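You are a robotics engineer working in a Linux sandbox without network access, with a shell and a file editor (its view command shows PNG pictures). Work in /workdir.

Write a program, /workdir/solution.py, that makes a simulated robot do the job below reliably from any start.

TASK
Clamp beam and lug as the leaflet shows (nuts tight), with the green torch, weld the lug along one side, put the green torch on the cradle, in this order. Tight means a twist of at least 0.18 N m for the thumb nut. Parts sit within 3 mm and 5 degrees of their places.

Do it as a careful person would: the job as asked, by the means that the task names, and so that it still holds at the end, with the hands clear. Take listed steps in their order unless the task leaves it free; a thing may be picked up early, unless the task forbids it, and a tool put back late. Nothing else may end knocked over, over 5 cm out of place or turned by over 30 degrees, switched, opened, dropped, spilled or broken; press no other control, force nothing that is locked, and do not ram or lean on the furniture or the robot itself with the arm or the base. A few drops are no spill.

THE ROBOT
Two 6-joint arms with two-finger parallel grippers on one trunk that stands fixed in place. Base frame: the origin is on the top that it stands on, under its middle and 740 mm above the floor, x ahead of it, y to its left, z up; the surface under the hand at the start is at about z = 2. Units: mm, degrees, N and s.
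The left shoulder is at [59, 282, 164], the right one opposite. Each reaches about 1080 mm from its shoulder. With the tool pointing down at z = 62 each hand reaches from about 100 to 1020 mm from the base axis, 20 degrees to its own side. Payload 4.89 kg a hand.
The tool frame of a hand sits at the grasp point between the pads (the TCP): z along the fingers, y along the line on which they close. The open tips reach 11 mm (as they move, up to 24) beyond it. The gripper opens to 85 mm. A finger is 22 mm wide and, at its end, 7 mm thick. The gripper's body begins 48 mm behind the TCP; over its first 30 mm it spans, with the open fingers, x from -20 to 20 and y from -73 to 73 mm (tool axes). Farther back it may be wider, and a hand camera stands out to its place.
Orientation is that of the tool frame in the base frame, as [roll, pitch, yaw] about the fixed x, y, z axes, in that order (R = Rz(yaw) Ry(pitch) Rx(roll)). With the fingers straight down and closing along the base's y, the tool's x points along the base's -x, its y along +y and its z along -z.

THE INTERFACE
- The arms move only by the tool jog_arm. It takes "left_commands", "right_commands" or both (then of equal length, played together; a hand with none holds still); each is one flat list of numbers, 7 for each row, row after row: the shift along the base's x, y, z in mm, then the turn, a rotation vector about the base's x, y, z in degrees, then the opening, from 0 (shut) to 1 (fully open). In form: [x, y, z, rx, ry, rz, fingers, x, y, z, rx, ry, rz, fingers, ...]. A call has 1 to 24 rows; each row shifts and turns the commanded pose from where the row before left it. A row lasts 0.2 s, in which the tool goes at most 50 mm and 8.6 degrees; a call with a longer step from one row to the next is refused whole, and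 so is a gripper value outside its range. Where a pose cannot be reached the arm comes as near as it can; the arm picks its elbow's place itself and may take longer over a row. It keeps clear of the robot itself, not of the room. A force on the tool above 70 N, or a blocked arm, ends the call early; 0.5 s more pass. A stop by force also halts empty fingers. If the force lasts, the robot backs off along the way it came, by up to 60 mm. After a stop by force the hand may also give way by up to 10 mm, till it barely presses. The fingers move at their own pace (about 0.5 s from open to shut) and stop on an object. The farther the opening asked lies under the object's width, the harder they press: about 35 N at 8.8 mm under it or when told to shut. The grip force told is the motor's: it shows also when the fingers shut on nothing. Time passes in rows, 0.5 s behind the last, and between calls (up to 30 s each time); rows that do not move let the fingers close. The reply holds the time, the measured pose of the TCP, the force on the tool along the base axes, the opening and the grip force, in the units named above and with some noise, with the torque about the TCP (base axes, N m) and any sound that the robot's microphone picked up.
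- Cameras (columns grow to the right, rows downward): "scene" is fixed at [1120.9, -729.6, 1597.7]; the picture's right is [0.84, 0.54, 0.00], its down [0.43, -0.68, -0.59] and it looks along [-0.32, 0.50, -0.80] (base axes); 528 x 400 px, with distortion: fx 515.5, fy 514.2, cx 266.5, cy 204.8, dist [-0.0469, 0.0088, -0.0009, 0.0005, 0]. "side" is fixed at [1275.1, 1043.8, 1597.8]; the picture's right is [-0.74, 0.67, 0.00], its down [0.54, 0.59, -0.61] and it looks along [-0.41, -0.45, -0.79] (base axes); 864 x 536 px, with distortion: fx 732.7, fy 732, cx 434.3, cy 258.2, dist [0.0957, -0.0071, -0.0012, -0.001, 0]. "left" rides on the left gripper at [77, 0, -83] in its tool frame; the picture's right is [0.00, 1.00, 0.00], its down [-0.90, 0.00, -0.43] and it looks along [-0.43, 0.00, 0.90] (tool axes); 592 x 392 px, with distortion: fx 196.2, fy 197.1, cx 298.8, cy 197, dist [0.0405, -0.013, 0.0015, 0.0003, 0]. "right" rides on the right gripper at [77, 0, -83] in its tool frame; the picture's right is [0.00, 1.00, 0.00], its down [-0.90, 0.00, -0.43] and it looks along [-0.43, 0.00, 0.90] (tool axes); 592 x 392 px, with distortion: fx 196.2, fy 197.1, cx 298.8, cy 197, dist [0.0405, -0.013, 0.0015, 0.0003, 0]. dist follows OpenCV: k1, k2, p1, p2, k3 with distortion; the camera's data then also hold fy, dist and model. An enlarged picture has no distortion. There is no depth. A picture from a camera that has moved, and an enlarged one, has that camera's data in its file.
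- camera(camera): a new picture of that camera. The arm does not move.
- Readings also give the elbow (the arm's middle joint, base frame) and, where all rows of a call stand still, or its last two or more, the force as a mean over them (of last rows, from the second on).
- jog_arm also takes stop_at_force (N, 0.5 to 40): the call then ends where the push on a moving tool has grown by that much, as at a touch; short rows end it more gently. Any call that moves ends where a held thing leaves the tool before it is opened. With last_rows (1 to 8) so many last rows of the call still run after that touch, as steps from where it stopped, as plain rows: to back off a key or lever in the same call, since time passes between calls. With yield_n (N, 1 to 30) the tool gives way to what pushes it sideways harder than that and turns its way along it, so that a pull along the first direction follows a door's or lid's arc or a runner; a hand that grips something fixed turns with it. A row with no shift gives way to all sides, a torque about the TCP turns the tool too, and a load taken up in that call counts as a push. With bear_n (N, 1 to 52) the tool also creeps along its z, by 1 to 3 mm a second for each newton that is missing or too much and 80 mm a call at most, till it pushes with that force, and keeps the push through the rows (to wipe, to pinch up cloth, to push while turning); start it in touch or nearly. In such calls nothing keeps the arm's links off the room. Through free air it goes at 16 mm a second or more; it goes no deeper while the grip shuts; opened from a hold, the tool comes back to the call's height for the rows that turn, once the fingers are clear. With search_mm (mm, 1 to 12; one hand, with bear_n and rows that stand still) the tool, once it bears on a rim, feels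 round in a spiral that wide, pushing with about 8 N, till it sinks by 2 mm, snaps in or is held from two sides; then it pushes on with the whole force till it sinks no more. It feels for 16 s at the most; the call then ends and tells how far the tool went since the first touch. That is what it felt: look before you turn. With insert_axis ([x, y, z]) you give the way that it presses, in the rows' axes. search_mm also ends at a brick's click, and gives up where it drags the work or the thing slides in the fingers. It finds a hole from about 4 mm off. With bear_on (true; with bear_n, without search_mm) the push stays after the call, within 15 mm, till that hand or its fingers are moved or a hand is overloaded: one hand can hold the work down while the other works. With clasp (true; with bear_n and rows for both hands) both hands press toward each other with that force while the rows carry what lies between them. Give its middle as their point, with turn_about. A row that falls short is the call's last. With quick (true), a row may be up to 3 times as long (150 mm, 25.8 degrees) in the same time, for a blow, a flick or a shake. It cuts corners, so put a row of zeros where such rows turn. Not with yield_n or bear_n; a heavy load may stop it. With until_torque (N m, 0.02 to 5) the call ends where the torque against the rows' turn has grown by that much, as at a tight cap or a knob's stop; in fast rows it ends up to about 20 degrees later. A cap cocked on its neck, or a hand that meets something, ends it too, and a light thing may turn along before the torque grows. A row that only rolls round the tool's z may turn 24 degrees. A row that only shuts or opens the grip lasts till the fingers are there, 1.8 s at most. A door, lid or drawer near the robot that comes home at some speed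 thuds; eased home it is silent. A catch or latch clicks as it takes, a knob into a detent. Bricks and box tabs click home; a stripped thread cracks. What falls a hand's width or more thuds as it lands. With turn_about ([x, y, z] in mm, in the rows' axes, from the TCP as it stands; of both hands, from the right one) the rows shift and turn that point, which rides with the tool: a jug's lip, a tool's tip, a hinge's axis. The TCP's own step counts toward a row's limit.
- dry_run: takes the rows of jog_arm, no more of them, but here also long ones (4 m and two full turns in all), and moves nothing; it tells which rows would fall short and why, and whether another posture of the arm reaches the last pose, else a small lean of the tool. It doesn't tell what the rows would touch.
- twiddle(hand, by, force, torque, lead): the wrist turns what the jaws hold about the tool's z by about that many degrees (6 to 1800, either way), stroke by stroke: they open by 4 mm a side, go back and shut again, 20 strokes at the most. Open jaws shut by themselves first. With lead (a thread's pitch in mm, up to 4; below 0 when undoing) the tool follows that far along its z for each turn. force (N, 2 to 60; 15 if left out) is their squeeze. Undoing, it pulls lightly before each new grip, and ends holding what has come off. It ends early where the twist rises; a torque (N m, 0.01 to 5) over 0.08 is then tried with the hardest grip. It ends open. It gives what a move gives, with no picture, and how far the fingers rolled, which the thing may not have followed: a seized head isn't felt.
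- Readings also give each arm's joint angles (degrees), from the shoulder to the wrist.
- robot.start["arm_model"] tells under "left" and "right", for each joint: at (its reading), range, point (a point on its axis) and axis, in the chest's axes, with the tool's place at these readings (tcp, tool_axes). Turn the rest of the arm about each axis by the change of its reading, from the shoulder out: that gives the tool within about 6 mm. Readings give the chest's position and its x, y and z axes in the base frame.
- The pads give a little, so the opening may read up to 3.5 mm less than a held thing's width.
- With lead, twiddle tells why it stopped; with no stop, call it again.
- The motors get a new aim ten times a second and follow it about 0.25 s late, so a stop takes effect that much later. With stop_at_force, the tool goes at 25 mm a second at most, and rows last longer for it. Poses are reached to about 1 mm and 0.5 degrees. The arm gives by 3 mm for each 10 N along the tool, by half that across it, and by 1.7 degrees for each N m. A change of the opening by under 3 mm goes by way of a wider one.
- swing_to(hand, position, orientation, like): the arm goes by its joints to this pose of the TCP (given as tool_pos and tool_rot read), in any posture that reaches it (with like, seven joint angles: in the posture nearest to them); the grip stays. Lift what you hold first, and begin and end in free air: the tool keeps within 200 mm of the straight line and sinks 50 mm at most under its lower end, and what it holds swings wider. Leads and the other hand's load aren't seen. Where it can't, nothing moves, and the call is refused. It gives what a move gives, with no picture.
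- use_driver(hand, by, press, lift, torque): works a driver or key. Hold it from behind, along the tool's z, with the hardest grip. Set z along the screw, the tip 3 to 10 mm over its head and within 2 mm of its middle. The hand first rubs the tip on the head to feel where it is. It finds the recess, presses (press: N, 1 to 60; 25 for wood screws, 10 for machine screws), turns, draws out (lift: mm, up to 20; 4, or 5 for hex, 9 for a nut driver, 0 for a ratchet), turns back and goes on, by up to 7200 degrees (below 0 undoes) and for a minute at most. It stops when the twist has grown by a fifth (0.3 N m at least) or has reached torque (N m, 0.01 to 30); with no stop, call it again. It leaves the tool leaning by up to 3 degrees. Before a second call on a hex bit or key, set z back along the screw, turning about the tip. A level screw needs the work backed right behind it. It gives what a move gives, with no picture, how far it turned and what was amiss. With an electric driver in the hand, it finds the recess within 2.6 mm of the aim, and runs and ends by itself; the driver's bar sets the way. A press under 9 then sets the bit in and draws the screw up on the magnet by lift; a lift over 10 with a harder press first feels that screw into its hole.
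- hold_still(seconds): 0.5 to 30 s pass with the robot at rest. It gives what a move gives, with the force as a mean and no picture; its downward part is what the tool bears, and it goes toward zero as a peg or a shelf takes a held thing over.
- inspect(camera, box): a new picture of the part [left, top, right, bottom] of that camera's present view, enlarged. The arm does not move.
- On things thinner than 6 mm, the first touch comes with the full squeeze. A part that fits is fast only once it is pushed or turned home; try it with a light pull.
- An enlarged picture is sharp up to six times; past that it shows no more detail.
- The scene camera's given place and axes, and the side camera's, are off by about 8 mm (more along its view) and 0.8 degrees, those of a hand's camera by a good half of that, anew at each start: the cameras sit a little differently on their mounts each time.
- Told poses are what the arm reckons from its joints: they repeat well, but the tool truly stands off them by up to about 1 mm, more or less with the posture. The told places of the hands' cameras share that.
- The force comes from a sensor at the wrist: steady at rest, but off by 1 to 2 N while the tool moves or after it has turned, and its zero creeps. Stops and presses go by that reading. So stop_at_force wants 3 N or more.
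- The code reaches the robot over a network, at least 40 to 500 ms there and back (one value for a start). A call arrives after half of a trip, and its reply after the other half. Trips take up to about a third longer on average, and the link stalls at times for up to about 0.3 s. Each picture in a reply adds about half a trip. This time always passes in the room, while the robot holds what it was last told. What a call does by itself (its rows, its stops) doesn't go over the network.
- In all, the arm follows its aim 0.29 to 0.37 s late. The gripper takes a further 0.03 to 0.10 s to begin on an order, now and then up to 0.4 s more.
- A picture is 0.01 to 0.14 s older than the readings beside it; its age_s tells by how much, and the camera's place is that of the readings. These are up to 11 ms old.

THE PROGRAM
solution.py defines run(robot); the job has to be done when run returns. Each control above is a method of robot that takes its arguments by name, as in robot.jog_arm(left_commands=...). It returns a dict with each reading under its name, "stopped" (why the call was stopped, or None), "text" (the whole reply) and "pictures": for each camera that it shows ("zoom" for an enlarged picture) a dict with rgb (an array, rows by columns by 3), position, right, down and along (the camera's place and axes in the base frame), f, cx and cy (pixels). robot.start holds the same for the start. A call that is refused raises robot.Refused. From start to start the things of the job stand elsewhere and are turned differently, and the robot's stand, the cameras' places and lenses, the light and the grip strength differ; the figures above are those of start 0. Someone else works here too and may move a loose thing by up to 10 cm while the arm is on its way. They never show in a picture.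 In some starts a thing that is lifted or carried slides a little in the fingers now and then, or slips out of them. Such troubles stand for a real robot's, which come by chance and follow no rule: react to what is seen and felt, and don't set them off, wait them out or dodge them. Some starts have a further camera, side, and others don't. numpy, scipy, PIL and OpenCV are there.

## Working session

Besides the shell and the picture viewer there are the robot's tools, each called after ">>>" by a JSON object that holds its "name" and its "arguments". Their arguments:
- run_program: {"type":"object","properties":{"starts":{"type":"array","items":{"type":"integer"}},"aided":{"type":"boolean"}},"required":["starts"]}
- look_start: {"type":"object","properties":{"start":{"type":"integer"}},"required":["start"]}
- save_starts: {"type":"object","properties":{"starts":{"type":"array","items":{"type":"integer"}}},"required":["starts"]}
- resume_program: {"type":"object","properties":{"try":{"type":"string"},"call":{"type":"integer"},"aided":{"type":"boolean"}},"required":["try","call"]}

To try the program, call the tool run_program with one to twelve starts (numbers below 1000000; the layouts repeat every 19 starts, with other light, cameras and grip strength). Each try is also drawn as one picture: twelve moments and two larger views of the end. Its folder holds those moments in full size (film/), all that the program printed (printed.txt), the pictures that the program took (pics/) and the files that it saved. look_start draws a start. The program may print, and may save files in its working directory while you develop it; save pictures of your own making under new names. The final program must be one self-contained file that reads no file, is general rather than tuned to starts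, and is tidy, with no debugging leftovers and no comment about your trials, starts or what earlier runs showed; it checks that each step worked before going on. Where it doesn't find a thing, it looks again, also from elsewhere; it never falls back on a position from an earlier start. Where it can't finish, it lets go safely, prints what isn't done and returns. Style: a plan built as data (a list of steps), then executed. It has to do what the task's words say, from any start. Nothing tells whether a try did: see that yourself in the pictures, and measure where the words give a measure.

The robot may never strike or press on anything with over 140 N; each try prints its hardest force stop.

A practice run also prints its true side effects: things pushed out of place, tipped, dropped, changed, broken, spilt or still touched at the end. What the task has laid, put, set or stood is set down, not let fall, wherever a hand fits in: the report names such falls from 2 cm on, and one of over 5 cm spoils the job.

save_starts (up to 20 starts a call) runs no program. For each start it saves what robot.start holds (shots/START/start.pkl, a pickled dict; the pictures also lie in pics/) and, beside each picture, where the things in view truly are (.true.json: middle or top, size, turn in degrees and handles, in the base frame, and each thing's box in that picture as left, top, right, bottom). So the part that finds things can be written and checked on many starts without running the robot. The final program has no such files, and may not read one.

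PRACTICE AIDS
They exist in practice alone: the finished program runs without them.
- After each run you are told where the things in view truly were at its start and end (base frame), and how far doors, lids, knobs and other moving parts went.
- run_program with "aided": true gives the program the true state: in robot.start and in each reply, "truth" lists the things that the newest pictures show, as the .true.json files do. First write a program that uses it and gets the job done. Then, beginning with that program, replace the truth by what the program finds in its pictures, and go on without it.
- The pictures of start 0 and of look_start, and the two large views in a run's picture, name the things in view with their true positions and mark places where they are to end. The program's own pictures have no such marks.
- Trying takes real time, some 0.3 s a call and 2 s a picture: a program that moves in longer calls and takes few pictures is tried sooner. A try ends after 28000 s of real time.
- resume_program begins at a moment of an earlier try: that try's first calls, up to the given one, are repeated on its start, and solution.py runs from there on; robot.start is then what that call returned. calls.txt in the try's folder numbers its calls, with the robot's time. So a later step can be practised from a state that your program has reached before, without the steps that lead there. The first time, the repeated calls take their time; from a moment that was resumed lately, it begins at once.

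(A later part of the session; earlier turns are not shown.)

```bash
cd /workdir && cat src/c_vision.py src/d_search.py
```

```text
# ---------------------------------------------------------------- fitting solids to pictures

FREE = (30, 30, 30, 30, 30, 30)
STANDING = (30, 30, 0.01, 0.01, 0.01, 30)


def edge_field(tone):
    """A picture's edges as complex numbers with twice the direction across them, rows being the real axis."""
    doubled = np.sum((cv2.Sobel(tone, -1, 0, 1) + 1j * cv2.Sobel(tone, -1, 1, 0)) ** 2, axis=2) / 64
    return doubled / (np.abs(doubled) + 25)


class View:
    """A picture without distortion. The pose's axes are the picture's right, down and along."""

    def __init__(self, camera, picture, robot_balls):
        self.camera = camera
        self.rgb = np.ascontiguousarray(picture["rgb"])
        self.size = np.array(self.rgb.shape[1::-1])
        self.focal = picture["f"]
        self.centre = np.array([picture["cx"], picture["cy"]])
        axes = np.array([picture["right"], picture["down"], picture["along"]]).T
        self.pose = self.told = pose(picture["position"], Rotation.from_matrix(axes).as_matrix())
        self.tone = cv2.GaussianBlur(np.sqrt(self.rgb.astype(np.float32) + 12) * 16, (0, 0), 0.8)
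        self.grain = max(0.3, float(np.median(np.linalg.norm(self.tone[:, 2:] - self.tone[:, :-2], axis=2))) / 2)
        self.robot_balls = robot_balls
        self.robot_depth = None

    def mounted(self, mount):
        """Corrects the told pose, and notes for every fourth pixel how far away the robot is in the way."""
        self.pose = self.told @ mount
        columns, rows = np.meshgrid(*[np.arange(1.5, size + 2, 4) for size in self.size])
        rays = self.rays(np.dstack([columns, rows]))
        self.robot_depth = np.full(rows.shape, np.inf)
        for ball in self.robot_balls:
            to = ball[:3] - self.pose[:3, 3]
            if np.linalg.norm(to) > ball[3] + 20:
                ahead = rays @ to
                hit = (ahead > 0) & (to @ to - ahead ** 2 < (ball[3] + 1.5) ** 2)
                self.robot_depth[hit] = np.minimum(self.robot_depth[hit], ahead[hit])
        return self

    def project(self, points):
        local = apply(inverse(self.pose), points)
        depth = np.maximum(local[..., 2], 1e-3)
        return self.centre + self.focal * local[..., :2] / depth[..., None], depth

    def contains(self, pixels, border=2):
        return np.all((pixels >= border) & (pixels <= self.size - 1 - border), axis=-1)

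    def rays(self, pixels):
        flat = (pixels - self.centre) / self.focal
        return unit(flat @ self.pose[:3, :2].T + self.pose[:3, 2])

    def shows(self, points, things=()):
        """Which of the points are in the picture, and behind neither the robot nor one of the things."""
        eye = self.pose[:3, 3]
        pixels, _ = self.project(points)
        seen = self.contains(pixels, 3)
        cells = (pixels[seen] / 4).astype(int)
        seen[seen] = self.robot_depth[cells[:, 1], cells[:, 0]] > np.linalg.norm(points[seen] - eye, axis=1)
        rays = unit(points - eye)
        for thing in things:
            to = thing.middle - eye
            near = seen & (to @ to - (rays @ to) ** 2 < thing.solid.radius ** 2)
            if near.any():
                back = inverse(thing.pose)
                seen[near] = ~thing.solid.hides(apply(back, eye), apply(back, points[near] - 2 * rays[near]), 0.7)
        return seen

    def visible_edges(self, thing, others=()):
        """Indices of the edge samples of a thing that show in the picture."""
        solid = thing.solid
        eye = apply(inverse(thing.pose), self.pose[:3, 3])
        sight = unit(eye - solid.points)
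        a, b = np.sum(sight * solid.face_a, axis=1), np.sum(sight * solid.face_b, axis=1)
        facing = np.where(solid.rounded, a * b <= 0, np.maximum(a, b) > 0.05)
        index = np.flatnonzero(facing)
        index = index[self.shows(apply(thing.pose, solid.points[index]), [t for t in others if t is not thing])]
        return index[~solid.hides(eye, solid.points[index])]

    def line_up(self, thing, reach):
        """Turns the view till a thing's edges lie best on those in the picture, up to reach mm away."""
        index = self.visible_edges(thing)
        points = apply(thing.pose, thing.solid.points[index])
        pixels = self.project(points)[0]
        tangents = unit(self.project(points + thing.solid.tangents[index] @ thing.pose[:3, :3].T)[0] - pixels)
        middle, depth = self.project(thing.middle)
        span = int(min(reach * self.focal / depth, 150))
        edges = np.pad(ndimage.gaussian_filter(edge_field(self.tone), 1.5), span)
        score = np.zeros((2 * span + 1, 2 * span + 1))
        for (column, row), tangent in zip(pixels.round().astype(int), tangents @ [1j, 1]):
            score -= (edges[row:row + 2 * span + 1, column:column + 2 * span + 1] / tangent ** 2).real
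        if len(index) > 100:
            shift = np.array(np.unravel_index(score.argmax(), score.shape))[::-1] - span
            turn = spin(np.degrees(np.cross(self.rays(middle + shift), self.rays(middle))))
            self.pose = pose(self.pose[:3, 3], turn @ self.pose[:3, :3])

    def match_edges(self, thing, index, reach):
        """Looks up to reach mm across each edge sample for the edge in the picture.

        Gives the samples' places, the directions in which they must move, by how many mm,
        how clear each edge is (0 to 1), and the size of a pixel there.
        """
        points = apply(thing.pose, thing.solid.points[index])
        tangents = thing.solid.tangents[index] @ thing.pose[:3, :3].T
        pixels, depth = self.project(points)
        ways = np.cross(points - self.pose[:3, 3], tangents)
        ways /= np.maximum(np.linalg.norm(ways @ self.pose[:3, :2], axis=1, keepdims=True), 1e-9)
        across = ways @ self.pose[:3, :2]
        along = across[:, ::-1] * [1, -1]
        pixel_size = depth / self.focal
        span = np.clip(reach / pixel_size, 2, 40)
        steps = np.arange(-int(span.max()) - 2, int(span.max()) + 3)
        lines = (pixels[:, None] + steps[:, None] * across[:, None]).astype(np.float32)
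        strips = [cv2.remap(self.tone, lines + np.float32(side * along[:, None]), None, cv2.INTER_LINEAR,
                            borderMode=cv2.BORDER_REPLICATE) for side in (-1.5, 0, 1.5)]
        profile = sum(strips) / 3
        step = np.linalg.norm(profile[:, 2:] - profile[:, :-2], axis=2) / 2
        skew = np.linalg.norm(strips[2] - strips[0], axis=2)[:, 2:-2] / 3
        left, here, right = step[:, :-2], step[:, 1:-1], step[:, 2:]
        strength = np.maximum(here - 1.5 * skew - 0.8 * self.grain, 0) * ((here >= left) & (here > right))
        clarity = strength / (strength + 2.0)
        offsets = steps[2:-2] / span[:, None]
        best = np.argmax(clarity * np.maximum(1 - 0.6 * offsets ** 2, 0), axis=1)
        pick = np.arange(len(best)), best
        peak = (left[pick] - right[pick]) / np.minimum(2 * (left[pick] + right[pick] - 2 * here[pick]), -1e-6)
        misses = (steps[2:-2][best] + np.clip(peak, -0.5, 0.5)) * pixel_size
        return points, ways, misses, clarity[pick], pixel_size


def nudged(frame, twist):
    return frame @ pose(twist[:3], spin(twist[3:]))


def twist_between(a, b):
    step = inverse(a) @ b
    return np.append(step[:3, 3], spin_of(step[:3, :3]))


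def leverage(frame, points, ways):
    """How far points move along ways for each mm and degree that the frame moves in its own axes."""
    local = ways @ frame[:3, :3]
    return np.hstack([local, np.radians(np.cross(apply(inverse(frame), points), local))])


def fit(views, loose, fixed=(), others=(), reaches=(6, 4, 2.5, 1.5, 1, 1), view_play=None, mount_plays=None):
    """Moves things, and cameras if they have play, till the things' edges lie on those in the pictures.

    loose maps each thing that may move to its play: three lengths and three angles in its own axes.
    fixed things serve as landmarks, others only hide. mount_plays gives each camera a play that its views
    share; they are then first lined up on the first thing. Gives the correction of each such mount.
    """
    mounts = {camera: Thing(camera, None, np.eye(4)) for camera in mount_plays or ()}
    movers = {**loose, **{mount: mount_plays[camera] for camera, mount in mounts.items()}}
    if view_play is not None:
        movers.update({view: view_play for view in views})
    column = {mover: slice(6 * k, 6 * k + 6) for k, mover in enumerate(movers)}
    expected = {mover: mover.pose for mover in movers}
    stiffness = 1 / np.concatenate([np.asarray(play, float) for play in movers.values()]) ** 2
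    shown = [*loose, *fixed]
    blockers = list(dict.fromkeys([*shown, *others]))
    remounted = [view for view in views if view.camera in mounts]
    for view in remounted:
        view.line_up(shown[0], 5 * mount_plays[view.camera][2])
    for reach in reaches:
        rows, misses, weights, scales = [], [], [], []
        for view, thing in itertools.product(views, shown):
            index = view.visible_edges(thing, blockers)
            if len(index) < 4:
                continue
            points, ways, miss, clarity, pixel_size = view.match_edges(thing, index, reach)
            row = np.zeros((len(index), len(stiffness)))
            for mover, sign in ((thing, 1), (view, -1), (mounts.get(view.camera), -1)):
                if mover in column:
                    row[:, column[mover]] = sign * leverage((thing if sign > 0 else view).pose, points, ways)
            rows.append(row)
            misses.append(miss)
            weights.append(clarity ** 2 / (0.3 ** 2 + pixel_size ** 2))
            scales.append(np.maximum(0.3 * reach, 0.7 * pixel_size))
        if not rows:
            break
        rows, misses, weights, scales = map(np.concatenate, (rows, misses, weights, scales))
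        strain = np.concatenate([twist_between(expected[mover], mover.pose) for mover in movers])
        step = np.zeros(len(stiffness))
        for slack in (3, 2, 1.4, 1, 1):
            trust = weights / (1 + ((misses - rows @ step) / (slack * scales)) ** 2) ** 2
            step = np.linalg.solve((rows.T * trust) @ rows + np.diag(stiffness),
                                   rows.T @ (trust * misses) - stiffness * strain)
        for mover in movers:
            mover.pose = nudged(mover.pose, step[column[mover]])
        for view in remounted:
            shared = step[column[mounts[view.camera]]]
            view.pose, expected[view] = nudged(view.pose, shared), nudged(expected[view], shared)
    return {camera: mount.pose for camera, mount in mounts.items()}


def support(views, thing, others=(), tolerance=0.8):
    """The share of a thing's visible edges that the pictures bear out, and how many samples show."""
    borne, count = 0.0, 0
    for view in views:
        index = view.visible_edges(thing, others)
        if len(index):
            _, _, miss, clarity, pixel_size = view.match_edges(thing, index, tolerance)
            borne += np.sum(np.minimum(2 * clarity, 1) * (np.abs(miss) < np.maximum(tolerance, 1.1 * pixel_size)))
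            count += len(index)
    return borne / (count + 10), count


# ---------------------------------------------------------------- finding things whose place is not known

BENCH = np.array([[60.0, -520.0], [860.0, 900.0]])
COLOURS = {"blue": (196, 232, 0.38), "yellow": (40, 62, 0.55), "brass": (30, 62, 0.45), "green": (110, 165, 0.3),
           "red": (345, 20, 0.5)}


def colour_mask(view, colour):
    low, high, saturation = COLOURS[colour]
    smooth = cv2.GaussianBlur(view.rgb, (0, 0), 0.7).astype(np.float32)
    hue, depth, value = cv2.split(cv2.cvtColor(smooth, cv2.COLOR_RGB2HSV))
    return ((hue - low) % 360 < (high - low) % 360) & (depth > saturation) & (depth * value > 16)


def sample(view, image, points):
    pixels = np.clip(view.project(points)[0].round(), 0, view.size - 1).astype(int)
    return image[pixels[..., 1], pixels[..., 0]]


def colour_share(views, points, colour, others=()):
    """The share of the points, as far as they show, that have the colour."""
    hits = np.concatenate([sample(v, colour_mask(v, colour), points[v.shows(points, others)]) for v in views])
    return hits.sum() / max(len(hits), 1)


def grid(low, high, cell):
    axes = [np.arange(a, b + cell / 2, cell) for a, b in zip(low, high)]
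    return np.stack(np.meshgrid(*axes, indexing="ij"), axis=-1)


def level_edges(views, height, cell, colour):
    """The edges, or the borders of a colour, that the pictures show on a level plane."""
    places = grid([*BENCH[0], height], [*BENCH[1], height], cell)[:, :, 0]
    total, count = 0, 0
    for view in views:
        seen = view.shows(places.reshape(-1, 3)).reshape(places.shape[:2])
        tone = np.dstack([30 * colour_mask(view, colour)] * 3).astype(np.float32) if colour else view.tone
        plan = cv2.remap(tone, view.project(places)[0].astype(np.float32), None, cv2.INTER_LINEAR)
        total = total + ndimage.binary_erosion(seen) * edge_field(plan)
        count = count + seen
    return ndimage.gaussian_filter(total / (count + 0.25 * len(views)), 0.7)


def standing_guesses(views, solid, levels, period, colour=None, rest=np.eye(4), count=6):
    """The likeliest poses of a solid at rest on the bench, judged by its level edges at these heights."""
    cell = 2.5 if solid.radius < 140 else 4
    points, ways = apply(rest, solid.points), solid.tangents @ rest[:3, :3].T
    layers = []
    for height in levels:
        edges = level_edges(views, height, cell, colour)
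        shape = [fft.next_fast_len(n + 40) for n in edges.shape]
        level = (np.abs(points[:, 2] - height) < 0.5) & (np.abs(ways[:, 2]) < 0.01)
        layers.append((fft.fft2(np.complex64(edges), shape), points[level, :2] @ [1, 1j], ways[level, :2] @ [1, 1j]))
    best, best_turn = np.full(edges.shape, -np.inf), np.zeros(edges.shape)
    for turn in np.arange(0, np.radians(period), 1.6 * cell / solid.radius):
        product = 0
        for spectrum, places, tangents in layers:
            template = np.zeros(shape, np.complex64)
            cells = np.round(places * np.exp(1j * turn) / cell)
            np.add.at(template, (cells.real.astype(int), cells.imag.astype(int)), -(tangents * np.exp(1j * turn)) ** 2)
            product = product + spectrum * np.conj(fft.fft2(template))
        score = fft.ifft2(product).real[:best.shape[0], :best.shape[1]]
        best_turn[score > best] = turn
        best = np.maximum(best, score)
    peaks = np.argwhere(best == ndimage.maximum_filter(best, 9))
    peaks = peaks[np.argsort(-best[tuple(peaks.T)])[:count]]
    return [pose([*(BENCH[0] + cell * peak), 0], spin(np.degrees(best_turn[tuple(peak)]) * Z)) @ rest for peak in peaks]


def colour_blobs(views, colour, others, cell=6):
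    """Lumps of space over the bench that have the colour in most pictures, as lists of points, largest first."""
    places = grid([*BENCH[0], 3], [*BENCH[1], 165], cell)
    masks = [colour_mask(view, colour) for view in views]
    votes = sum(sample(view, np.pad(mask[1:-1, 1:-1], 1), places).astype(int) for view, mask in zip(views, masks))
    solid = votes >= 2
    points = places[solid]
    seen = np.array([view.shows(points, others) for view in views])
    hits = np.sum(seen & [sample(view, mask, points) for view, mask in zip(views, masks)], axis=0)
    solid[solid] = (hits >= max(2, 0.3 * len(views))) & (hits >= 0.74 * seen.sum(0))
    labels, count = ndimage.label(ndimage.binary_dilation(solid))
    blobs = [places[solid & (labels == k + 1)] for k in range(count)]
    return sorted(blobs, key=len, reverse=True)


def stray_table(views, colour, places, others):
    """How far each place of a grid lies outside the colour's outlines or inside other things, with its slope."""
    points = places.reshape(-1, 3)
    squares, looks = 0, 0
    for view in views:
        distance = cv2.distanceTransform(np.uint8(~colour_mask(view, colour)), cv2.DIST_L2, 3)
        away = sample(view, np.minimum(distance, 999), points) * view.project(points)[1] / view.focal
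        seen = view.shows(points)
        close = seen & (away > 0) & (away < 25)
        seen[close] = view.shows(points[close], others)
        squares, looks = squares + seen * np.minimum(away, 50) ** 2, looks + seen
    stray = np.sqrt(squares / np.maximum(looks, 1)) - room_around(np.pad(points, ((0, 0), (0, 1))), others, 0)
    stray = ndimage.gaussian_filter(stray.reshape(places.shape[:3]), 0.6)
    return np.stack([stray, *np.gradient(stray, points[1, 2] - points[0, 2])], axis=-1)


def tumbled_guesses(views, solid, colour, blob, others, count=100, cell=3):
    """The likeliest poses, however turned, of a painted solid within a blob of its colour."""
    rng = np.random.default_rng(len(blob))
    low = blob.min(0) - 25
    table = stray_table(views, colour, grid(low, blob.max(0) + 25, cell), others)
    probes = np.vstack([piece for piece in solid.pieces if len(piece) <= 16]) - solid.middle
    on_a_face = spin(rng.uniform(0, 360, (1200, 1)) * Z) @ np.tile(Rotation.create_group("O").as_matrix(), (50, 1, 1))
    turns = np.vstack([on_a_face, Rotation.from_quat(rng.normal(size=(1500, 4))).as_matrix()])
    middles = blob[rng.integers(len(blob), size=len(turns))]
    for slack in np.geomspace(20, 3, 22):
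        arms = probes @ turns.transpose(0, 2, 1)
        cells = np.clip(((middles[:, None] + arms - low) / cell).round().astype(int), 0, np.array(table.shape[:3]) - 1)
        found = table[cells[..., 0], cells[..., 1], cells[..., 2]]
        misses, slopes = found[..., :1], found[..., 1:]
        rows = np.concatenate([slopes, np.radians(np.cross(arms, slopes))], axis=2)
        trusted = (rows / (1 + (misses / slack) ** 2)).transpose(0, 2, 1)
        steps = -np.linalg.solve(trusted @ rows + 0.15 * np.eye(6), trusted @ misses)[..., 0]
        middles, turns = middles + steps[:, :3], spin(steps[:, 3:]) @ turns
    costs = np.minimum(misses[..., 0], 6).mean(1) - 0.5 * (np.abs(turns[:, 2]).max(1) > 0.97)

    guesses = []
    left = np.argsort(costs)
    while len(left) and len(guesses) < 3 * count:
        k = left[0]
        frame = pose(middles[k] - turns[k] @ solid.middle, turns[k])
        filled = np.mean(solid.distance(apply(inverse(frame), blob)) < 4)
        guesses.append((costs[k] - 6 * filled, frame))
        alike = (np.linalg.norm(middles[left] - middles[k], axis=1) < 8) & (np.sum(turns[left] * turns[k], (1, 2)) > 2.95)
        left = left[~alike]
    return [frame for _, frame in sorted(guesses, key=lambda guess: guess[0])[:count]]


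def best_fit(views, thing, guesses, play, others, enough=1.0):
    """Fits the thing from one guess after another. Gives the best support and the pose that has it."""
    best = 0, thing.pose
    for guess in guesses:
        candidate = thing.at(guess)
        level_nut = play is FREE and thing.solid is NUT and abs(guess[2, 2]) > 0.9999
        loose = {candidate: STANDING if level_nut else play}
        fit(views, loose, others=others, reaches=(8, 6, 4, 2.5))
        if support(views, candidate, others, 2)[0] > 0.3:
            fit(views, loose, others=others, reaches=(4, 2.5, 1.5, 1.5))
        score = support(views, candidate, others, 1.2)[0]
        known = any(np.linalg.norm(other.middle - candidate.middle) < 12 for other in others if other.solid is thing.solid)
        if score > best[0] and not known:
            best = score, candidate.pose
        if best[0] >= enough:
            break
    return best


def height_map(things, cell):
    """How high the things stand over each place of the bench."""
    places = grid([*BENCH[0], 0], [*BENCH[1], 0], cell)[:, :, 0]
    heights = np.zeros(places.shape[:2])
    for thing in things:
        near = np.linalg.norm(places[..., :2] - thing.middle[:2], axis=2) < thing.solid.radius
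        back = inverse(thing.pose)
        shares = thing.solid.met_at(apply(back, 1e6 * Z), apply(back, places[near]), 0)
        heights[near] = np.maximum(heights[near], 1e6 * (1 - shares))
    return heights


def come_to_rest(solid, spots, turns, heights, cell):
    """Rolls a solid downhill over each spot till it lies on what is there. Gives its middles and turns."""
    outline = np.vstack([piece for piece in solid.pieces if len(piece) <= 16] + [solid.spread(40)[0]]) - solid.middle
    for step in np.geomspace(14, 0.6, 22):
        arms = outline @ turns.transpose(0, 2, 1)
        cells = np.clip((spots[:, None] + arms[..., :2] - BENCH[0]) / cell + 0.5, 0, np.array(heights.shape) - 1)
        needed = heights[cells[..., 0].astype(int), cells[..., 1].astype(int)] - arms[..., 2]
        turns = spin(step * unit(np.cross(arms[np.arange(len(arms)), needed.argmax(1)], Z))) @ turns
    return np.column_stack([spots, needed.max(1)]), turns


def strange_edges(view, known):
    """A picture's edges without those of the known things and of the robot."""
    keep = np.uint8(np.isinf(view.robot_depth)).repeat(4, 0).repeat(4, 1)[:view.size[1], :view.size[0]].copy()
    for thing in known:
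        index = view.visible_edges(thing, known)
        points, ways = thing.solid.points[index], thing.solid.tangents[index] * thing.solid.spacing / 2
        strokes = view.project(apply(thing.pose, np.stack([points - ways, points + ways], axis=1)))[0]
        cv2.polylines(keep, list(np.int32(strokes.round())), False, 0, 3)
    return keep * edge_field(view.tone)


def blurred(edges, pixels):
    wide = pixels * ndimage.gaussian_filter(edges, pixels)
    return wide / (np.abs(wide) + 0.5)


def edge_scores(edges, solid, middles, turns):
    """How well the solid's edges lie on those of the views, for each of many poses."""
    points, tangents, face_a, face_b = solid.spread(60)
    arms, ways = (points - solid.middle) @ turns.transpose(0, 2, 1), tangents @ turns.transpose(0, 2, 1)
    total = 0
    for view, field in edges.items():
        sight = unit(((view.pose[:3, 3] - middles)[:, None] @ turns)[:, 0])
        facing = np.maximum(sight @ face_a.T, sight @ face_b.T) > 0.1
        pixels = view.project(middles[:, None] + arms)[0]
        along = (view.project(middles[:, None] + arms + ways)[0] - pixels) @ [1j, 1]
        cells = np.clip(pixels.round(), 0, view.size - 1).astype(int)
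        match = -(field[cells[..., 1], cells[..., 0]] * np.conj(along) / (along + 1e-9)).real
        total = total + np.sum(facing * view.contains(pixels) * (match - 0.1), axis=1)
    return total


def likeliest(views, solid, middles, turns, others):
    """Sifts many poses of a solid by their edges, from coarse to fine, and shakes the good ones into place."""
    rng = np.random.default_rng(len(views))
    sharp = {view: strange_edges(view, others) for view in views}
    for blur, count in ((3.5, 300), (2, 80), (1, 12)):
        edges = {view: blurred(field, max(1, blur * view.focal / np.linalg.norm(middles.mean(0) - view.pose[:3, 3])))
                 for view, field in sharp.items()}
        scores = [edge_scores(edges, solid, middles[k:k + 5000], turns[k:k + 5000]) for k in range(0, len(turns), 5000)]
        best = np.argsort(-np.concatenate(scores))[:count]
        for play in blur * np.array([1, 0.8, 0.6, 0.4]):
            shakes = play * rng.normal(size=(len(best), 20, 6)) * np.linspace(0, 1.5, 20)[:, None]
            middles = (middles[best, None] + shakes[..., :3]).reshape(-1, 3)
            turns = spin(np.degrees(shakes[..., 3:].reshape(-1, 3)) * 1.5 / solid.radius) @ turns[best.repeat(20)]
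            best = 20 * np.arange(len(best)) + edge_scores(edges, solid, middles, turns).reshape(-1, 20).argmax(1)
        middles, turns = middles[best], turns[best]
    return [pose(middle - turn @ solid.middle, turn) for middle, turn in zip(middles, turns)]


def fallen_guesses(views, solid, trail, scatter, others, count=40000, cell=3):
    """The likeliest poses of a solid that fell, and came to rest so far from a trail of points."""
    rng = np.random.default_rng(len(views))
    spots = trail[rng.integers(len(trail), size=count), :2] + scatter * rng.normal(size=(count, 2))
    turns = Rotation.from_quat(rng.normal(size=(count, 4))).as_matrix()
    middles, turns = come_to_rest(solid, spots, turns, height_map(others, cell), cell)

    def worth(view):
        return np.sum(view.shows(middles[:200], others) * np.sqrt(view.focal / view.project(middles[:200])[1]))

    return likeliest(sorted(views, key=worth)[-6:], solid, middles, turns, others)


def slid_guesses(views, thing, pad, others, count=12000):
    """The likeliest poses of a thing that slid and turned between two pads, which close along their frame's y."""
    slides = np.random.default_rng(0).normal(size=(count, 3)) * [13, 20, 13]
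    turns = spin(np.outer(slides[:, 1], pad[:3, 1]))
    middles = apply(pad, slides * [1, 0, 1]) + turns @ (thing.middle - pad[:3, 3])
    yield from likeliest(views, thing.solid, middles, turns @ thing.pose[:3, :3], others)
```

```bash
cd /workdir && cat src/e_arm.py src/f_rig.py src/g_survey.py
```

```text
# ---------------------------------------------------------------- the arms

FULL_OPENING = 85
UPPER_ARM, FOREARM, WRIST, HAND = 425, 392, 100, 242
SHOULDER_ASIDE, ELBOW_ASIDE, WRIST_ASIDE = 138, 7, 134
REST_JOINTS = np.array([2, -34, 101, 77, 90, 2.0])
POINTING_DOWN = np.diag([-1.0, 1, -1])


def tip_reach(opening):
    """How far the finger tips stand out beyond the TCP."""
    return np.sqrt(57.15 ** 2 - (opening / 2 - 4.9) ** 2) - 32


def hand_balls(opening):
    """Balls (x, y, z, radius) in the tool frame that make up the hand; the last three are its camera."""
    pad, tip = opening / 2, tip_reach(opening)
    finger = [(x, pad + 3.7, tip - back, 3.7) for x in (-7.3, 0, 7.3) for back in (3.7, 11, 19, 27, 34)]
    finger += [(x, pad + y, tip - 1, 1) for x in (-10, 10) for y in (1, 6)]
    for x in (-5, 5):
        finger += [(x, pad + 7.5, tip - 17, 5), (x, pad + 10, tip - 27, 8), (x, pad + 14, tip - 39, 11),
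                   (x, pad + 21, tip - 50, 11), (x, pad / 2 + 40, tip / 2 - 61, 11), (x, 50 + pad / 5, -66 - pad / 2, 12),
                   (2 * x, pad / 2 + 11, tip / 2 - 61, 10), (2 * x, 6, -58, 10)]
    finger = np.array(finger)
    body = [(0, 12, -100, 38), (0, -12, -100, 38), (0, 0, -135, 42), (0, 0, -175, 42),
            (55, 0, -120, 22), (83, 9, -96, 28), (83, -9, -96, 28)]
    return np.vstack([finger, finger * [1, -1, 1, 1], body])


def chain(start, end, radius, count):
    shares = np.linspace(0, 1, count)[:, None]
    centres = start[:, None] + shares * (end - start)[:, None]
    return np.concatenate([centres, np.full((*centres.shape[:2], 1), radius)], axis=2)


def ball_gaps(a, b):
    """The narrowest gap between two sets of balls, for each posture."""
    between = np.linalg.norm(a[..., :, None, :3] - b[..., None, :, :3], axis=-1)
    return (between - a[..., :, None, 3] - b[..., None, :, 3]).min((-2, -1))


class Arm:
    """One arm's geometry and newest readings. The left arm is worked out as a mirrored right arm."""

    SHOULDER_BALLS, LINK_BALLS = 5, 35

    def __init__(self, side, start):
        model = start["arm_model"][side]
        self.side = side
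        self.base = np.add(start["chest position"], model["point"][0])
        self.mirror = np.array([1, 1 if side == "right" else -1, 1])
        limits = np.delete(model["range"], 2, axis=0)
        self.low = np.maximum(limits[:, 0] + 4, [-55, -50, 17, 15, 28, -180])
        self.high = np.minimum(limits[:, 1] - 4, [75, 80, 148, 190, 152, 180])
        self.held = self.grip = self.held_width = self.held_from = None
        self.way_out = []
        self.read(start)
        self.aim = self.pose
        self.asked_opening = min(self.opening, FULL_OPENING)

    def read(self, reply):
        def reading(name):
            return np.array(reply[f"{self.side}_{name}"], float)

        self.pose = pose(reading("tool_pos"), Rotation.from_euler("xyz", reading("tool_rot"), degrees=True).as_matrix())
        self.force, self.torque = reading("contact_force"), reading("wrist_torque")
        self.opening, self.squeeze = float(reading("opening")), float(reading("grasp_force"))
        self.joints = self.joints_for(self.pose)[0]

    def joints_for(self, frames):
        """Joint angles, elbow up, for tool poses; NaN where out of reach."""
        frames = np.reshape(frames, (-1, 4, 4))
        tool_x, tool_z = frames[:, :3, 0] * self.mirror, frames[:, :3, 2] * self.mirror
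        wrist = (frames[:, :3, 3] - self.base) * self.mirror - HAND * tool_z
        with np.errstate(invalid="ignore"):
            swing = np.arctan2(wrist[:, 1], wrist[:, 0]) - np.arcsin(WRIST_ASIDE / np.hypot(*wrist[:, :2].T))
            ahead = np.outer(np.cos(swing), X) + np.outer(np.sin(swing), Y)
            lean = np.arccos(np.clip(np.sum(tool_z * np.cross(Z, ahead), axis=1), -1, 1))
            pitch = np.arctan2(-np.sum(tool_z * ahead, axis=1), -tool_z[:, 2])
            out, up = np.sum(wrist * ahead, axis=1) - WRIST * np.cos(pitch), wrist[:, 2] + WRIST * np.sin(pitch)
            elbow = np.arccos((out ** 2 + up ** 2 - UPPER_ARM ** 2 - FOREARM ** 2) / (2 * UPPER_ARM * FOREARM))
        lift = np.arctan2(out, up) - np.arctan2(FOREARM * np.sin(elbow), UPPER_ARM + FOREARM * np.cos(elbow))
        back = np.outer(np.sin(pitch), Z) - np.cos(pitch)[:, None] * ahead
        roll = np.arctan2(np.sum(tool_x * np.cross(tool_z, back), axis=1), np.sum(tool_x * back, axis=1))
        return np.degrees(np.column_stack([swing, lift, elbow, lift + elbow - pitch, lean, roll]))

    def allows(self, joints):
        return np.all((joints >= self.low) & (joints <= self.high), axis=-1)

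    def posture(self, joints):
        """Tool poses and the balls of the links, from the shoulder out, for rows of joint angles."""
        swing, lift, elbow, bend, lean, roll = np.radians(np.reshape(joints, (-1, 6))).T[..., None]
        ahead = np.cos(swing) * X + np.sin(swing) * Y
        aside = np.cross(Z, ahead)
        upper = UPPER_ARM * (np.sin(lift) * ahead + np.cos(lift) * Z)
        fore = upper + FOREARM * (np.sin(lift + elbow) * ahead + np.cos(lift + elbow) * Z)
        pitch = lift + elbow - bend
        back = np.sin(pitch) * Z - np.cos(pitch) * ahead
        wrist = fore + WRIST_ASIDE * aside - WRIST * back
        tool_z = np.cos(lean) * aside - np.sin(lean) * (np.sin(pitch) * ahead + np.cos(pitch) * Z)
        tool_x = np.cos(roll) * back + np.sin(roll) * np.cross(tool_z, back)
        balls = np.concatenate([chain(100 * aside, 160 * aside, 61, 2),
                                chain(SHOULDER_ASIDE * aside, upper + SHOULDER_ASIDE * aside, 52, 12),
                                chain(upper + 20 * aside, upper + 140 * aside, 60, 3),
                                chain(upper + ELBOW_ASIDE * aside, fore + ELBOW_ASIDE * aside, 42, 10),
                                chain(fore - 15 * aside, fore + 90 * aside, 45, 3),
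                                chain(wrist + 115 * back, wrist + 40 * back, 45, 3),
                                chain(wrist - 18 * tool_z, wrist + 25 * tool_z, 45, 2)], axis=1)
        balls[..., :3] = balls[..., :3] * self.mirror + self.base
        frames = np.tile(np.eye(4), (len(balls), 1, 1))
        frames[:, :3, 3] = (wrist + HAND * tool_z) * self.mirror + self.base
        frames[:, :3, 0], frames[:, :3, 2] = tool_x * self.mirror, tool_z * self.mirror
        frames[:, :3, 1] = np.cross(frames[:, :3, 2], frames[:, :3, 0])
        return frames, balls

    def balls(self, joints=None, opening=None, held=None):
        """The links, the hand and a held thing (posed in the tool frame) as balls, for each row of joint angles."""
        frames, links = self.posture(self.joints if joints is None else joints)
        hand = hand_balls(self.opening if opening is None else opening)
        if held is not None:
            points = apply(held.pose, held.solid.points[::max(1, len(held.solid.points) // 150)])
            hand = np.vstack([hand, np.pad(points, ((0, 0), (0, 1)))])
        placed = np.tile(hand, (len(frames), 1, 1))
        placed[..., :3] = hand[:, :3] @ frames[:, :3, :3].transpose(0, 2, 1) + frames[:, None, :3, 3]
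        return np.concatenate([links, placed], axis=1)


# ---------------------------------------------------------------- the robot, and what it knows of the bench

ROW_SHIFT, ROW_TURN, ROW_SECONDS, ROWS_IN_CALL = 45, 7.5, 0.2, 24


def calls_along(frames, pace):
    """Cuts a way into calls that start and end gently. Each is a list of shifts and turns."""
    lengths = [max(gap(a, b) / np.array([ROW_SHIFT, ROW_TURN])) / pace + 1e-9 for a, b in zip(frames, frames[1:])]
    marks = np.cumsum([0, *lengths])
    calls = int(np.ceil(marks[-1] / (ROWS_IN_CALL - 2)))
    count = int(np.ceil(marks[-1] / calls)) + 2
    speeds = np.tile([min(k + 1, count - k, 3) for k in range(count)], calls)
    places = np.interp(np.cumsum([0, *speeds]) / speeds.sum() * marks[-1], marks, np.arange(len(marks)))
    before = np.minimum(places.astype(int), len(frames) - 2)
    stops = [blend(frames[k], frames[k + 1], place - k) for k, place in zip(before, places)]
    rows = [[*(b[:3, 3] - a[:3, 3]), *spin_of(b[:3, :3] @ a[:3, :3].T)] for a, b in zip(stops, stops[1:])]
    return [rows[k:k + count] for k in range(0, len(rows), count)]


def strides(a, b):
    """How far apart two postures are, in steps that move the arm by about a finger's width."""
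    return np.max(np.abs(b - a) / [1, 1, 1.5, 3, 3, 6], axis=-1)


def filled_in(postures):
    legs = [np.linspace(a, b, int(strides(a, b)) + 2)[1:] for a, b in zip(postures, postures[1:])]
    return np.vstack([postures[0], *legs])


def winding_way(start, goal, clear):
    """Grows clear branches from both ends till two of them meet, and cuts the corners that can be cut."""
    rng = np.random.default_rng(0)
    trees = [[start]], [[goal]]
    for k in range(1500):
        own, other = trees[k % 2], trees[1 - k % 2]
        target = start + rng.uniform(size=6) * (goal - start) + rng.normal(size=6) * [8, 15, 20, 25, 25, 20]
        branch = min(own, key=lambda postures: strides(postures[-1], target))
        tip = branch[-1] + (target - branch[-1]) * min(1, rng.choice([2, 5, 12, 30]) / strides(branch[-1], target))
        if clear([branch[-1], tip]):
            own.append([*branch, tip])
            meeting = min(other, key=lambda postures: strides(postures[-1], tip))
            if clear([tip, meeting[-1]]):
                ahead, way = (own[-1] + meeting[::-1])[::-1 if k % 2 else 1], [start]
                while len(ahead) > 1:
                    ahead = ahead[next((n for n in range(len(ahead) - 1, 1, -1) if clear([way[-1], ahead[n]])), 1):]
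                    way.append(ahead[0])
                return way
    return None


class Rig:
    """Moves the arms round the known things, and takes pictures.

    unsettled maps each thing that is not known to be at rest to the trail of points along which it last went.
    """

    def __init__(self, robot):
        self.robot = robot
        self.arms = {side: Arm(side, robot.start) for side in ("left", "right")}
        self.finders = {camera: View(camera, picture, []) for camera, picture in robot.start["pictures"].items()}
        self.eyes = {side: inverse(arm.pose) @ self.finders[side].told for side, arm in self.arms.items()}
        self.mounts = {camera: np.eye(4) for camera in self.finders}
        self.things = []
        self.fitted = []
        self.unsettled = {}
        self.failures = []
        self.homes = {}

    def other(self, arm):
        return self.arms["left" if arm.side == "right" else "right"]

    def all_but(self, *things):
        return [thing for thing in self.things if thing not in things]

    def one(self, name):
        return next(thing for thing in self.things if thing.name == name)

    def call(self, control, **arguments):
        reply = getattr(self.robot, control)(**arguments)
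        for arm in self.arms.values():
            arm.read(reply)
            if arm.held:
                arm.held.pose = arm.pose @ arm.grip
        return reply

    # ------------------------------------------------------------ pictures

    def robot_balls(self):
        return np.vstack([arm.balls()[0] for arm in self.arms.values()])

    def finder(self, camera):
        """The camera's whole field as it stands now, without a new picture."""
        view = self.finders[camera]
        if camera in self.arms:
            view.told = self.arms[camera].pose @ self.eyes[camera]
        view.robot_balls = self.robot_balls()
        return view.mounted(self.mounts[camera])

    def look(self, camera, point=None, radius=0):
        """A picture of what lies within the radius of a point, or else of the field beside the fingers."""
        finder = self.finder(camera)
        middle, half = finder.size * [0.5, 0.34], finder.size * 0.34
        if point is not None:
            around = finder.project(point + radius * np.vstack([finder.pose[:3, 1], -finder.pose[:3, 1]]))[0]
            half = finder.size / 2 * np.clip(np.ptp(around[:, 1]) / finder.size[1], 1 / 6, 1)
            middle = np.clip(around.mean(0), half, finder.size - half)
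        reply = self.robot.inspect(camera=camera, box=np.append(middle - half, middle + half).round(1).tolist())
        return View(camera, reply["pictures"]["zoom"], finder.robot_balls).mounted(self.mounts[camera])

    def views_of(self, thing, margin=20):
        """Close pictures of a thing from each camera that has it in sight."""
        others = self.all_but(thing)
        points = apply(thing.pose, thing.solid.points)
        return [self.look(camera, thing.middle, thing.solid.radius + margin) for camera in self.finders
                if self.finder(camera).shows(points, others).mean() > 0.3]

    # ------------------------------------------------------------ room

    def room(self, arm, joints, opening=None, held=None, things=None, other_joints=None):
        """The least room round an arm's links, round its hand and round a held thing, for each posture."""
        balls, others = arm.balls(joints, opening, held), self.other(arm).balls(other_joints)
        hand_end = Arm.LINK_BALLS + len(hand_balls(0))
        room = room_around(balls, things or self.all_but(arm.held))
        outermost = np.flatnonzero((others[0, :, 3] > 10) | (others[0, :, 3] < 2))
        to_other = ball_gaps(balls[:, [*outermost, *range(hand_end, balls.shape[1], 12)]], others[:, outermost])
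        to_itself = ball_gaps(balls[:, hand_end - 3:hand_end], balls[:, :Arm.LINK_BALLS - 5])
        links = np.min([room[:, Arm.SHOULDER_BALLS:Arm.LINK_BALLS].min(1), to_other - 20, to_itself + 10], axis=0)
        return np.array([links, room[:, Arm.LINK_BALLS:hand_end].min(1), room[:, hand_end:].min(1, initial=40)])

    def way_to(self, arm, goal, wanted_room):
        """Postures that lead from where the arm stands to the goal posture, clear of everything known."""
        held = arm.held.at(arm.grip) if arm.held else None
        ends = np.array([arm.joints, goal])
        room_at_ends = self.room(arm, ends, held=held) - 1
        lowest, highest = np.minimum(ends.min(0), arm.low) - 0.5, np.maximum(ends.max(0), arm.high) + 0.5
        lowest[0] = min(*ends[:, 0], 0) - 0.5

        def clear(postures):
            if not np.all((postures >= lowest) & (postures <= highest)):
                return False
            way = filled_in(postures)
            rising = room_at_ends[:, None] + wanted_room / 30 * strides(way[:, None], ends)
            needed = np.minimum(rising.min(2), wanted_room)
            return all(np.all(self.room(arm, way[::n], held=held) >= needed[:, ::n]) for n in (-7, 1))

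        frames = arm.posture(ends)[0]
        detours = [[]]
        for height in frames[:, 2, 3].max() + np.array([0, 40, 80, 130, 200, 280]):
            raised = arm.joints_for([shifted(frame, (height - frame[2, 3]) * Z) for frame in frames])
            detours += [raised[:1], raised[1:], raised]
        ways = ([ends[0], *detour, goal] for detour in detours)
        return next(filter(clear, ways), None) or winding_way(*ends, clear)

    # ------------------------------------------------------------ moves

    def jog(self, rows, **options):
        """Plays shifts and turns, given for each arm that is to move, and keeps track of the commanded poses."""
        commands = {f"{arm.side}_commands": [round(float(value), 4) for row in own
                                             for value in (*row, arm.asked_opening / FULL_OPENING)]
                    for arm, own in rows.items()}
        reply = self.call("jog_arm", **commands, **options)
        for arm, own in rows.items():
            for row in own:
                arm.aim = pose(arm.aim[:3, 3] + row[:3], spin(row[3:]) @ arm.aim[:3, :3])
            astray = reply["stopped"] or max(gap(arm.aim, arm.pose)) > 4
            arm.aim = blend(arm.aim, arm.pose, 1 if astray else 0.15)
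        return reply

    def follow(self, arm, frames, pace=1.0, **options):
        """Moves the tool through the poses. Tells why it was stopped, if it was."""
        if arm.held:
            self.unsettled[arm.held] = np.array([arm.held.at(frame @ arm.grip).middle for frame in [arm.aim, *frames]])
        for rows in calls_along([arm.aim, *frames], pace):
            stopped = self.jog({arm: rows}, **options)["stopped"]
            self.check_hold(arm)
            if stopped:
                return stopped
        return None

    def check_hold(self, arm):
        if arm.held and arm.opening < arm.held_width - 3:
            trail = self.unsettled[arm.held]
            self.unsettled[arm.held] = trail[:np.linalg.norm(trail - arm.held.middle, axis=1).argmin() + 1]
            name, arm.held = arm.held.name, None
            raise Trouble(f"the {name} slipped out of the fingers")

    def move(self, arm, goal, pace=0.5):
        """Goes straight to a pose, with nothing expected in the way."""
        stopped = self.follow(arm, [goal], pace)
        if stopped or gap(arm.pose, goal)[0] > 6:
            raise Trouble(f"the {arm.side} arm did not arrive ({stopped})")

    def feel_to(self, arm, goal, force, speed):
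        """Creeps to a pose, in mm a second, or till the tool meets something. Gives how far short it stopped."""
        way = unit(goal[:3, 3] - arm.pose[:3, 3])
        self.follow(arm, [goal], speed * ROW_SECONDS / ROW_SHIFT, stop_at_force=force)
        return (goal[:3, 3] - arm.pose[:3, 3]) @ way

    def set_fingers(self, arm, opening):
        arm.asked_opening = min(opening, FULL_OPENING)
        self.jog({arm: np.zeros((1, 6))})

    def travel(self, arm, goal):
        """Goes through free air to a posture."""
        if not arm.allows(goal):
            raise Trouble(f"a place is out of the {arm.side} arm's reach")
        for wanted_room, pace in ((22, 0.7 if arm.held else 1), (8, 0.3)):
            way = self.way_to(arm, goal, wanted_room)
            if way:
                break
        else:
            raise Trouble(f"no clear way for the {arm.side} arm")
        frames = arm.posture(filled_in(way))[0]
        stopped = self.follow(arm, frames[1:], pace)
        if stopped or gap(arm.pose, frames[-1])[0] > 8:
            raise Trouble(f"the {arm.side} arm did not arrive ({stopped})")

    def park(self, arm):
        if np.abs(arm.joints - REST_JOINTS).max() > 3:
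            self.travel(arm, REST_JOINTS)


# ---------------------------------------------------------------- looking the bench over

SURE, PLAUSIBLE = 0.58, 0.45
HAND_MOUNT_PLAY = np.array([5, 5, 6, 0.6, 0.6, 0.6])
FIXED_MOUNT_PLAY = np.array([8, 8, 18, 0.9, 0.9, 0.9])
VIEW_PLAY = (0.3, 0.3, 0.3, 0.04, 0.04, 0.04)
PARTS = ("beam", "shoe", "shoe", "strap", "strap", "nut", "nut", "lug", "torch")


def station(position, yaw, lean=(0, 0, 0)):
    return pose(position, spin(lean) @ spin(yaw * Z) @ POINTING_DOWN)


STATIONS = {"left": [station((540, 380, 290), -90, (18, 0, 0)), station((530, 320, 290), 80, (18, 0, 0)),
                     station((590, 270, 290), 160, (0, 8, 0))],
            "right": [station((540, -150, 300), -90), station((550, -130, 300), 90, (-5, 0, 0)),
                      station((500, 130, 290), 90, (20, 0, 0)), station((590, 70, 290), 150, (12, 8, 0))]}


def by_edges(levels, period, colour=None, rest=np.eye(4)):
    return lambda rig, views, thing: standing_guesses(views, thing.solid, levels, period, colour, rest)


def by_paint(colour):
    def guesses(rig, views, thing):
        others = rig.all_but(thing, *rig.unsettled)
        blobs = [blob for blob in colour_blobs(views, colour, others)[:3] if len(blob) > 100]
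        for blob in blobs:
            yield from tumbled_guesses(views, thing.solid, colour, blob, others)
    return guesses


def by_falling(rig, views, thing):
    for scatter in (30, 60, 110) if thing in rig.unsettled else ():
        yield from fallen_guesses(views, thing.solid, rig.unsettled[thing], scatter, rig.all_but(*rig.unsettled))


def by_host(host, offset):
    return lambda rig, views, thing: [rig.one(host).pose @ turn_by(yaw) @ offset for yaw in (0, 180)]


SEARCHES = {
    "leaflet": (LEAFLET, [by_edges([0, 265], 360)]),
    "card": (CARD, [by_edges([0, 169], 360)]),
    "welder": (WELDER, [by_edges([16, 278], 180, "red")]),
    "board": (BOARD, [by_edges([14, 28], 360)]),
    "holder": (HOLDER, [by_edges([8, 26], 180)]),
    "cradle": (CRADLE, [by_edges([4], 180)]),
    "beam": (BEAM, [by_edges([80], 180), by_edges([46], 180, rest=resting(BEAM, Y)), by_falling]),
    "shoe": (SHOE, [by_paint("blue"), by_falling]),
    "strap": (STRAP, [by_paint("yellow"), by_falling]),
    "nut": (NUT, [by_edges([floor + NUT_HEIGHT], 1, "brass", pose(floor * Z)) for floor in (0, PLATE_TOP, 14)]
            + [by_edges([13], 1, "brass", resting(NUT, Z)), by_falling]),
    "lug": (LUG, [by_host("holder", LUG_IN_HOLDER), by_edges([6], 360, rest=resting(LUG, Y)), by_falling]),
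    "torch": (TORCH, [by_host("cradle", TORCH_IN_CRADLE), by_falling]),
}


def find(rig, views, thing):
    """Searches the pictures for a thing, and notes it among the known things if it is there."""
    guesses = (guess for search in SEARCHES[thing.name][1] for guess in search(rig, views, thing))
    if thing.pose is not None:
        guesses = itertools.chain([thing.pose], guesses)
    play = FREE if thing.name in PARTS else STANDING
    score, found = best_fit(views, thing, guesses, play, rig.all_but(thing, *rig.unsettled), SURE)
    if score > PLAUSIBLE:
        thing.pose = found
        rig.things = [*rig.all_but(thing), thing]
        rig.unsettled.pop(thing, None)
    return score > PLAUSIBLE


def bench_views(rig):
    """The bench, half by half, from the fixed cameras."""
    return [rig.look(camera, np.array([450, y, 70]), 350)
            for camera in rig.finders if camera not in rig.arms for y in (-90, 380)]


def tour(rig, offset=(0, 0, 0)):
    """Pictures of the bench from all cameras, those on the hands at several stations."""
    for side in ("right", "left"):
        rig.arms[side].asked_opening = FULL_OPENING
        rig.park(rig.arms[side])
    views = [rig.look("left"), rig.look("right"), *bench_views(rig)]
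    for side, stations in STATIONS.items():
        arm = rig.arms[side]
        for frame in stations:
            rig.travel(arm, arm.joints_for(shifted(frame, offset * arm.mirror))[0])
            views.append(rig.look(side))
        rig.park(arm)
    return views


def find_all(rig, views, things):
    """Finds the things, if need be with further pictures from elsewhere."""
    for offset in (None, (0, 0, 0), (40, 40, 30), (-50, 10, 20)):
        if offset and things:
            views = views[-8:] + tour(rig, offset)
        things = [thing for thing in things if not find(rig, views, thing)]
    if things:
        raise Trouble(f"the {things[0].name} is nowhere to be seen")


def calibrate(rig, views, landmarks, share):
    """Works out how the cameras sit on their mounts, from things that stand level on the bench."""
    plays = {camera: share * (HAND_MOUNT_PLAY if camera in rig.arms else FIXED_MOUNT_PLAY) for camera in rig.mounts}
    corrections = fit(views, dict.fromkeys(landmarks, STANDING), others=rig.things, reaches=(6, 5, 4, 3, 2, 1.5, 1, 1),
                      view_play=VIEW_PLAY, mount_plays=plays)
    rig.mounts = {camera: mount @ corrections[camera] for camera, mount in rig.mounts.items()}
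    for view in views:
        view.mounted(rig.mounts[view.camera])


def survey(rig):
    """Finds the plate, tunes the cameras on it, and then finds everything else."""
    rig.things = []
    views = tour(rig)
    plate = Thing("plate", PLATE, standing_guesses(views[:1], PLATE, [PLATE_TOP], 180)[0])
    calibrate(rig, views, [plate], 1)
    holes_apart = [plate.pose @ pose([x, y, 0]) for x in range(-100, 101, 50) for y in (-50, 0, 50)]
    plate.pose = max(holes_apart, key=lambda frame: support(views, plate.at(frame))[0])
    if support(views, plate)[0] < SURE:
        rig.mounts = dict.fromkeys(rig.mounts, np.eye(4))
        raise Trouble("the plate is nowhere to be seen")
    fittings = [Thing("earth lead", FEET_AND_EARTH_LEAD, plate.pose @ turn_by(yaw)) for yaw in (0, 180)]
    rig.things = [plate, max(fittings, key=lambda thing: support(views, thing, [plate], 2)[0])]
    for name in ("leaflet", "card", "board"):
        find(rig, views, Thing(name, SEARCHES[name][0], None))
    calibrate(rig, views, [thing for thing in rig.things if thing.name in ("plate", "board")], 0.3)
    find(rig, views, Thing("welder", WELDER, None))
    find_all(rig, views, [Thing(name, SEARCHES[name][0], None) for name in ("holder", "cradle")])
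    find_all(rig, views, [Thing(name, SEARCHES[name][0], None) for name in PARTS])
    rig.homes = {thing.name: thing.pose for thing in rig.things}
```

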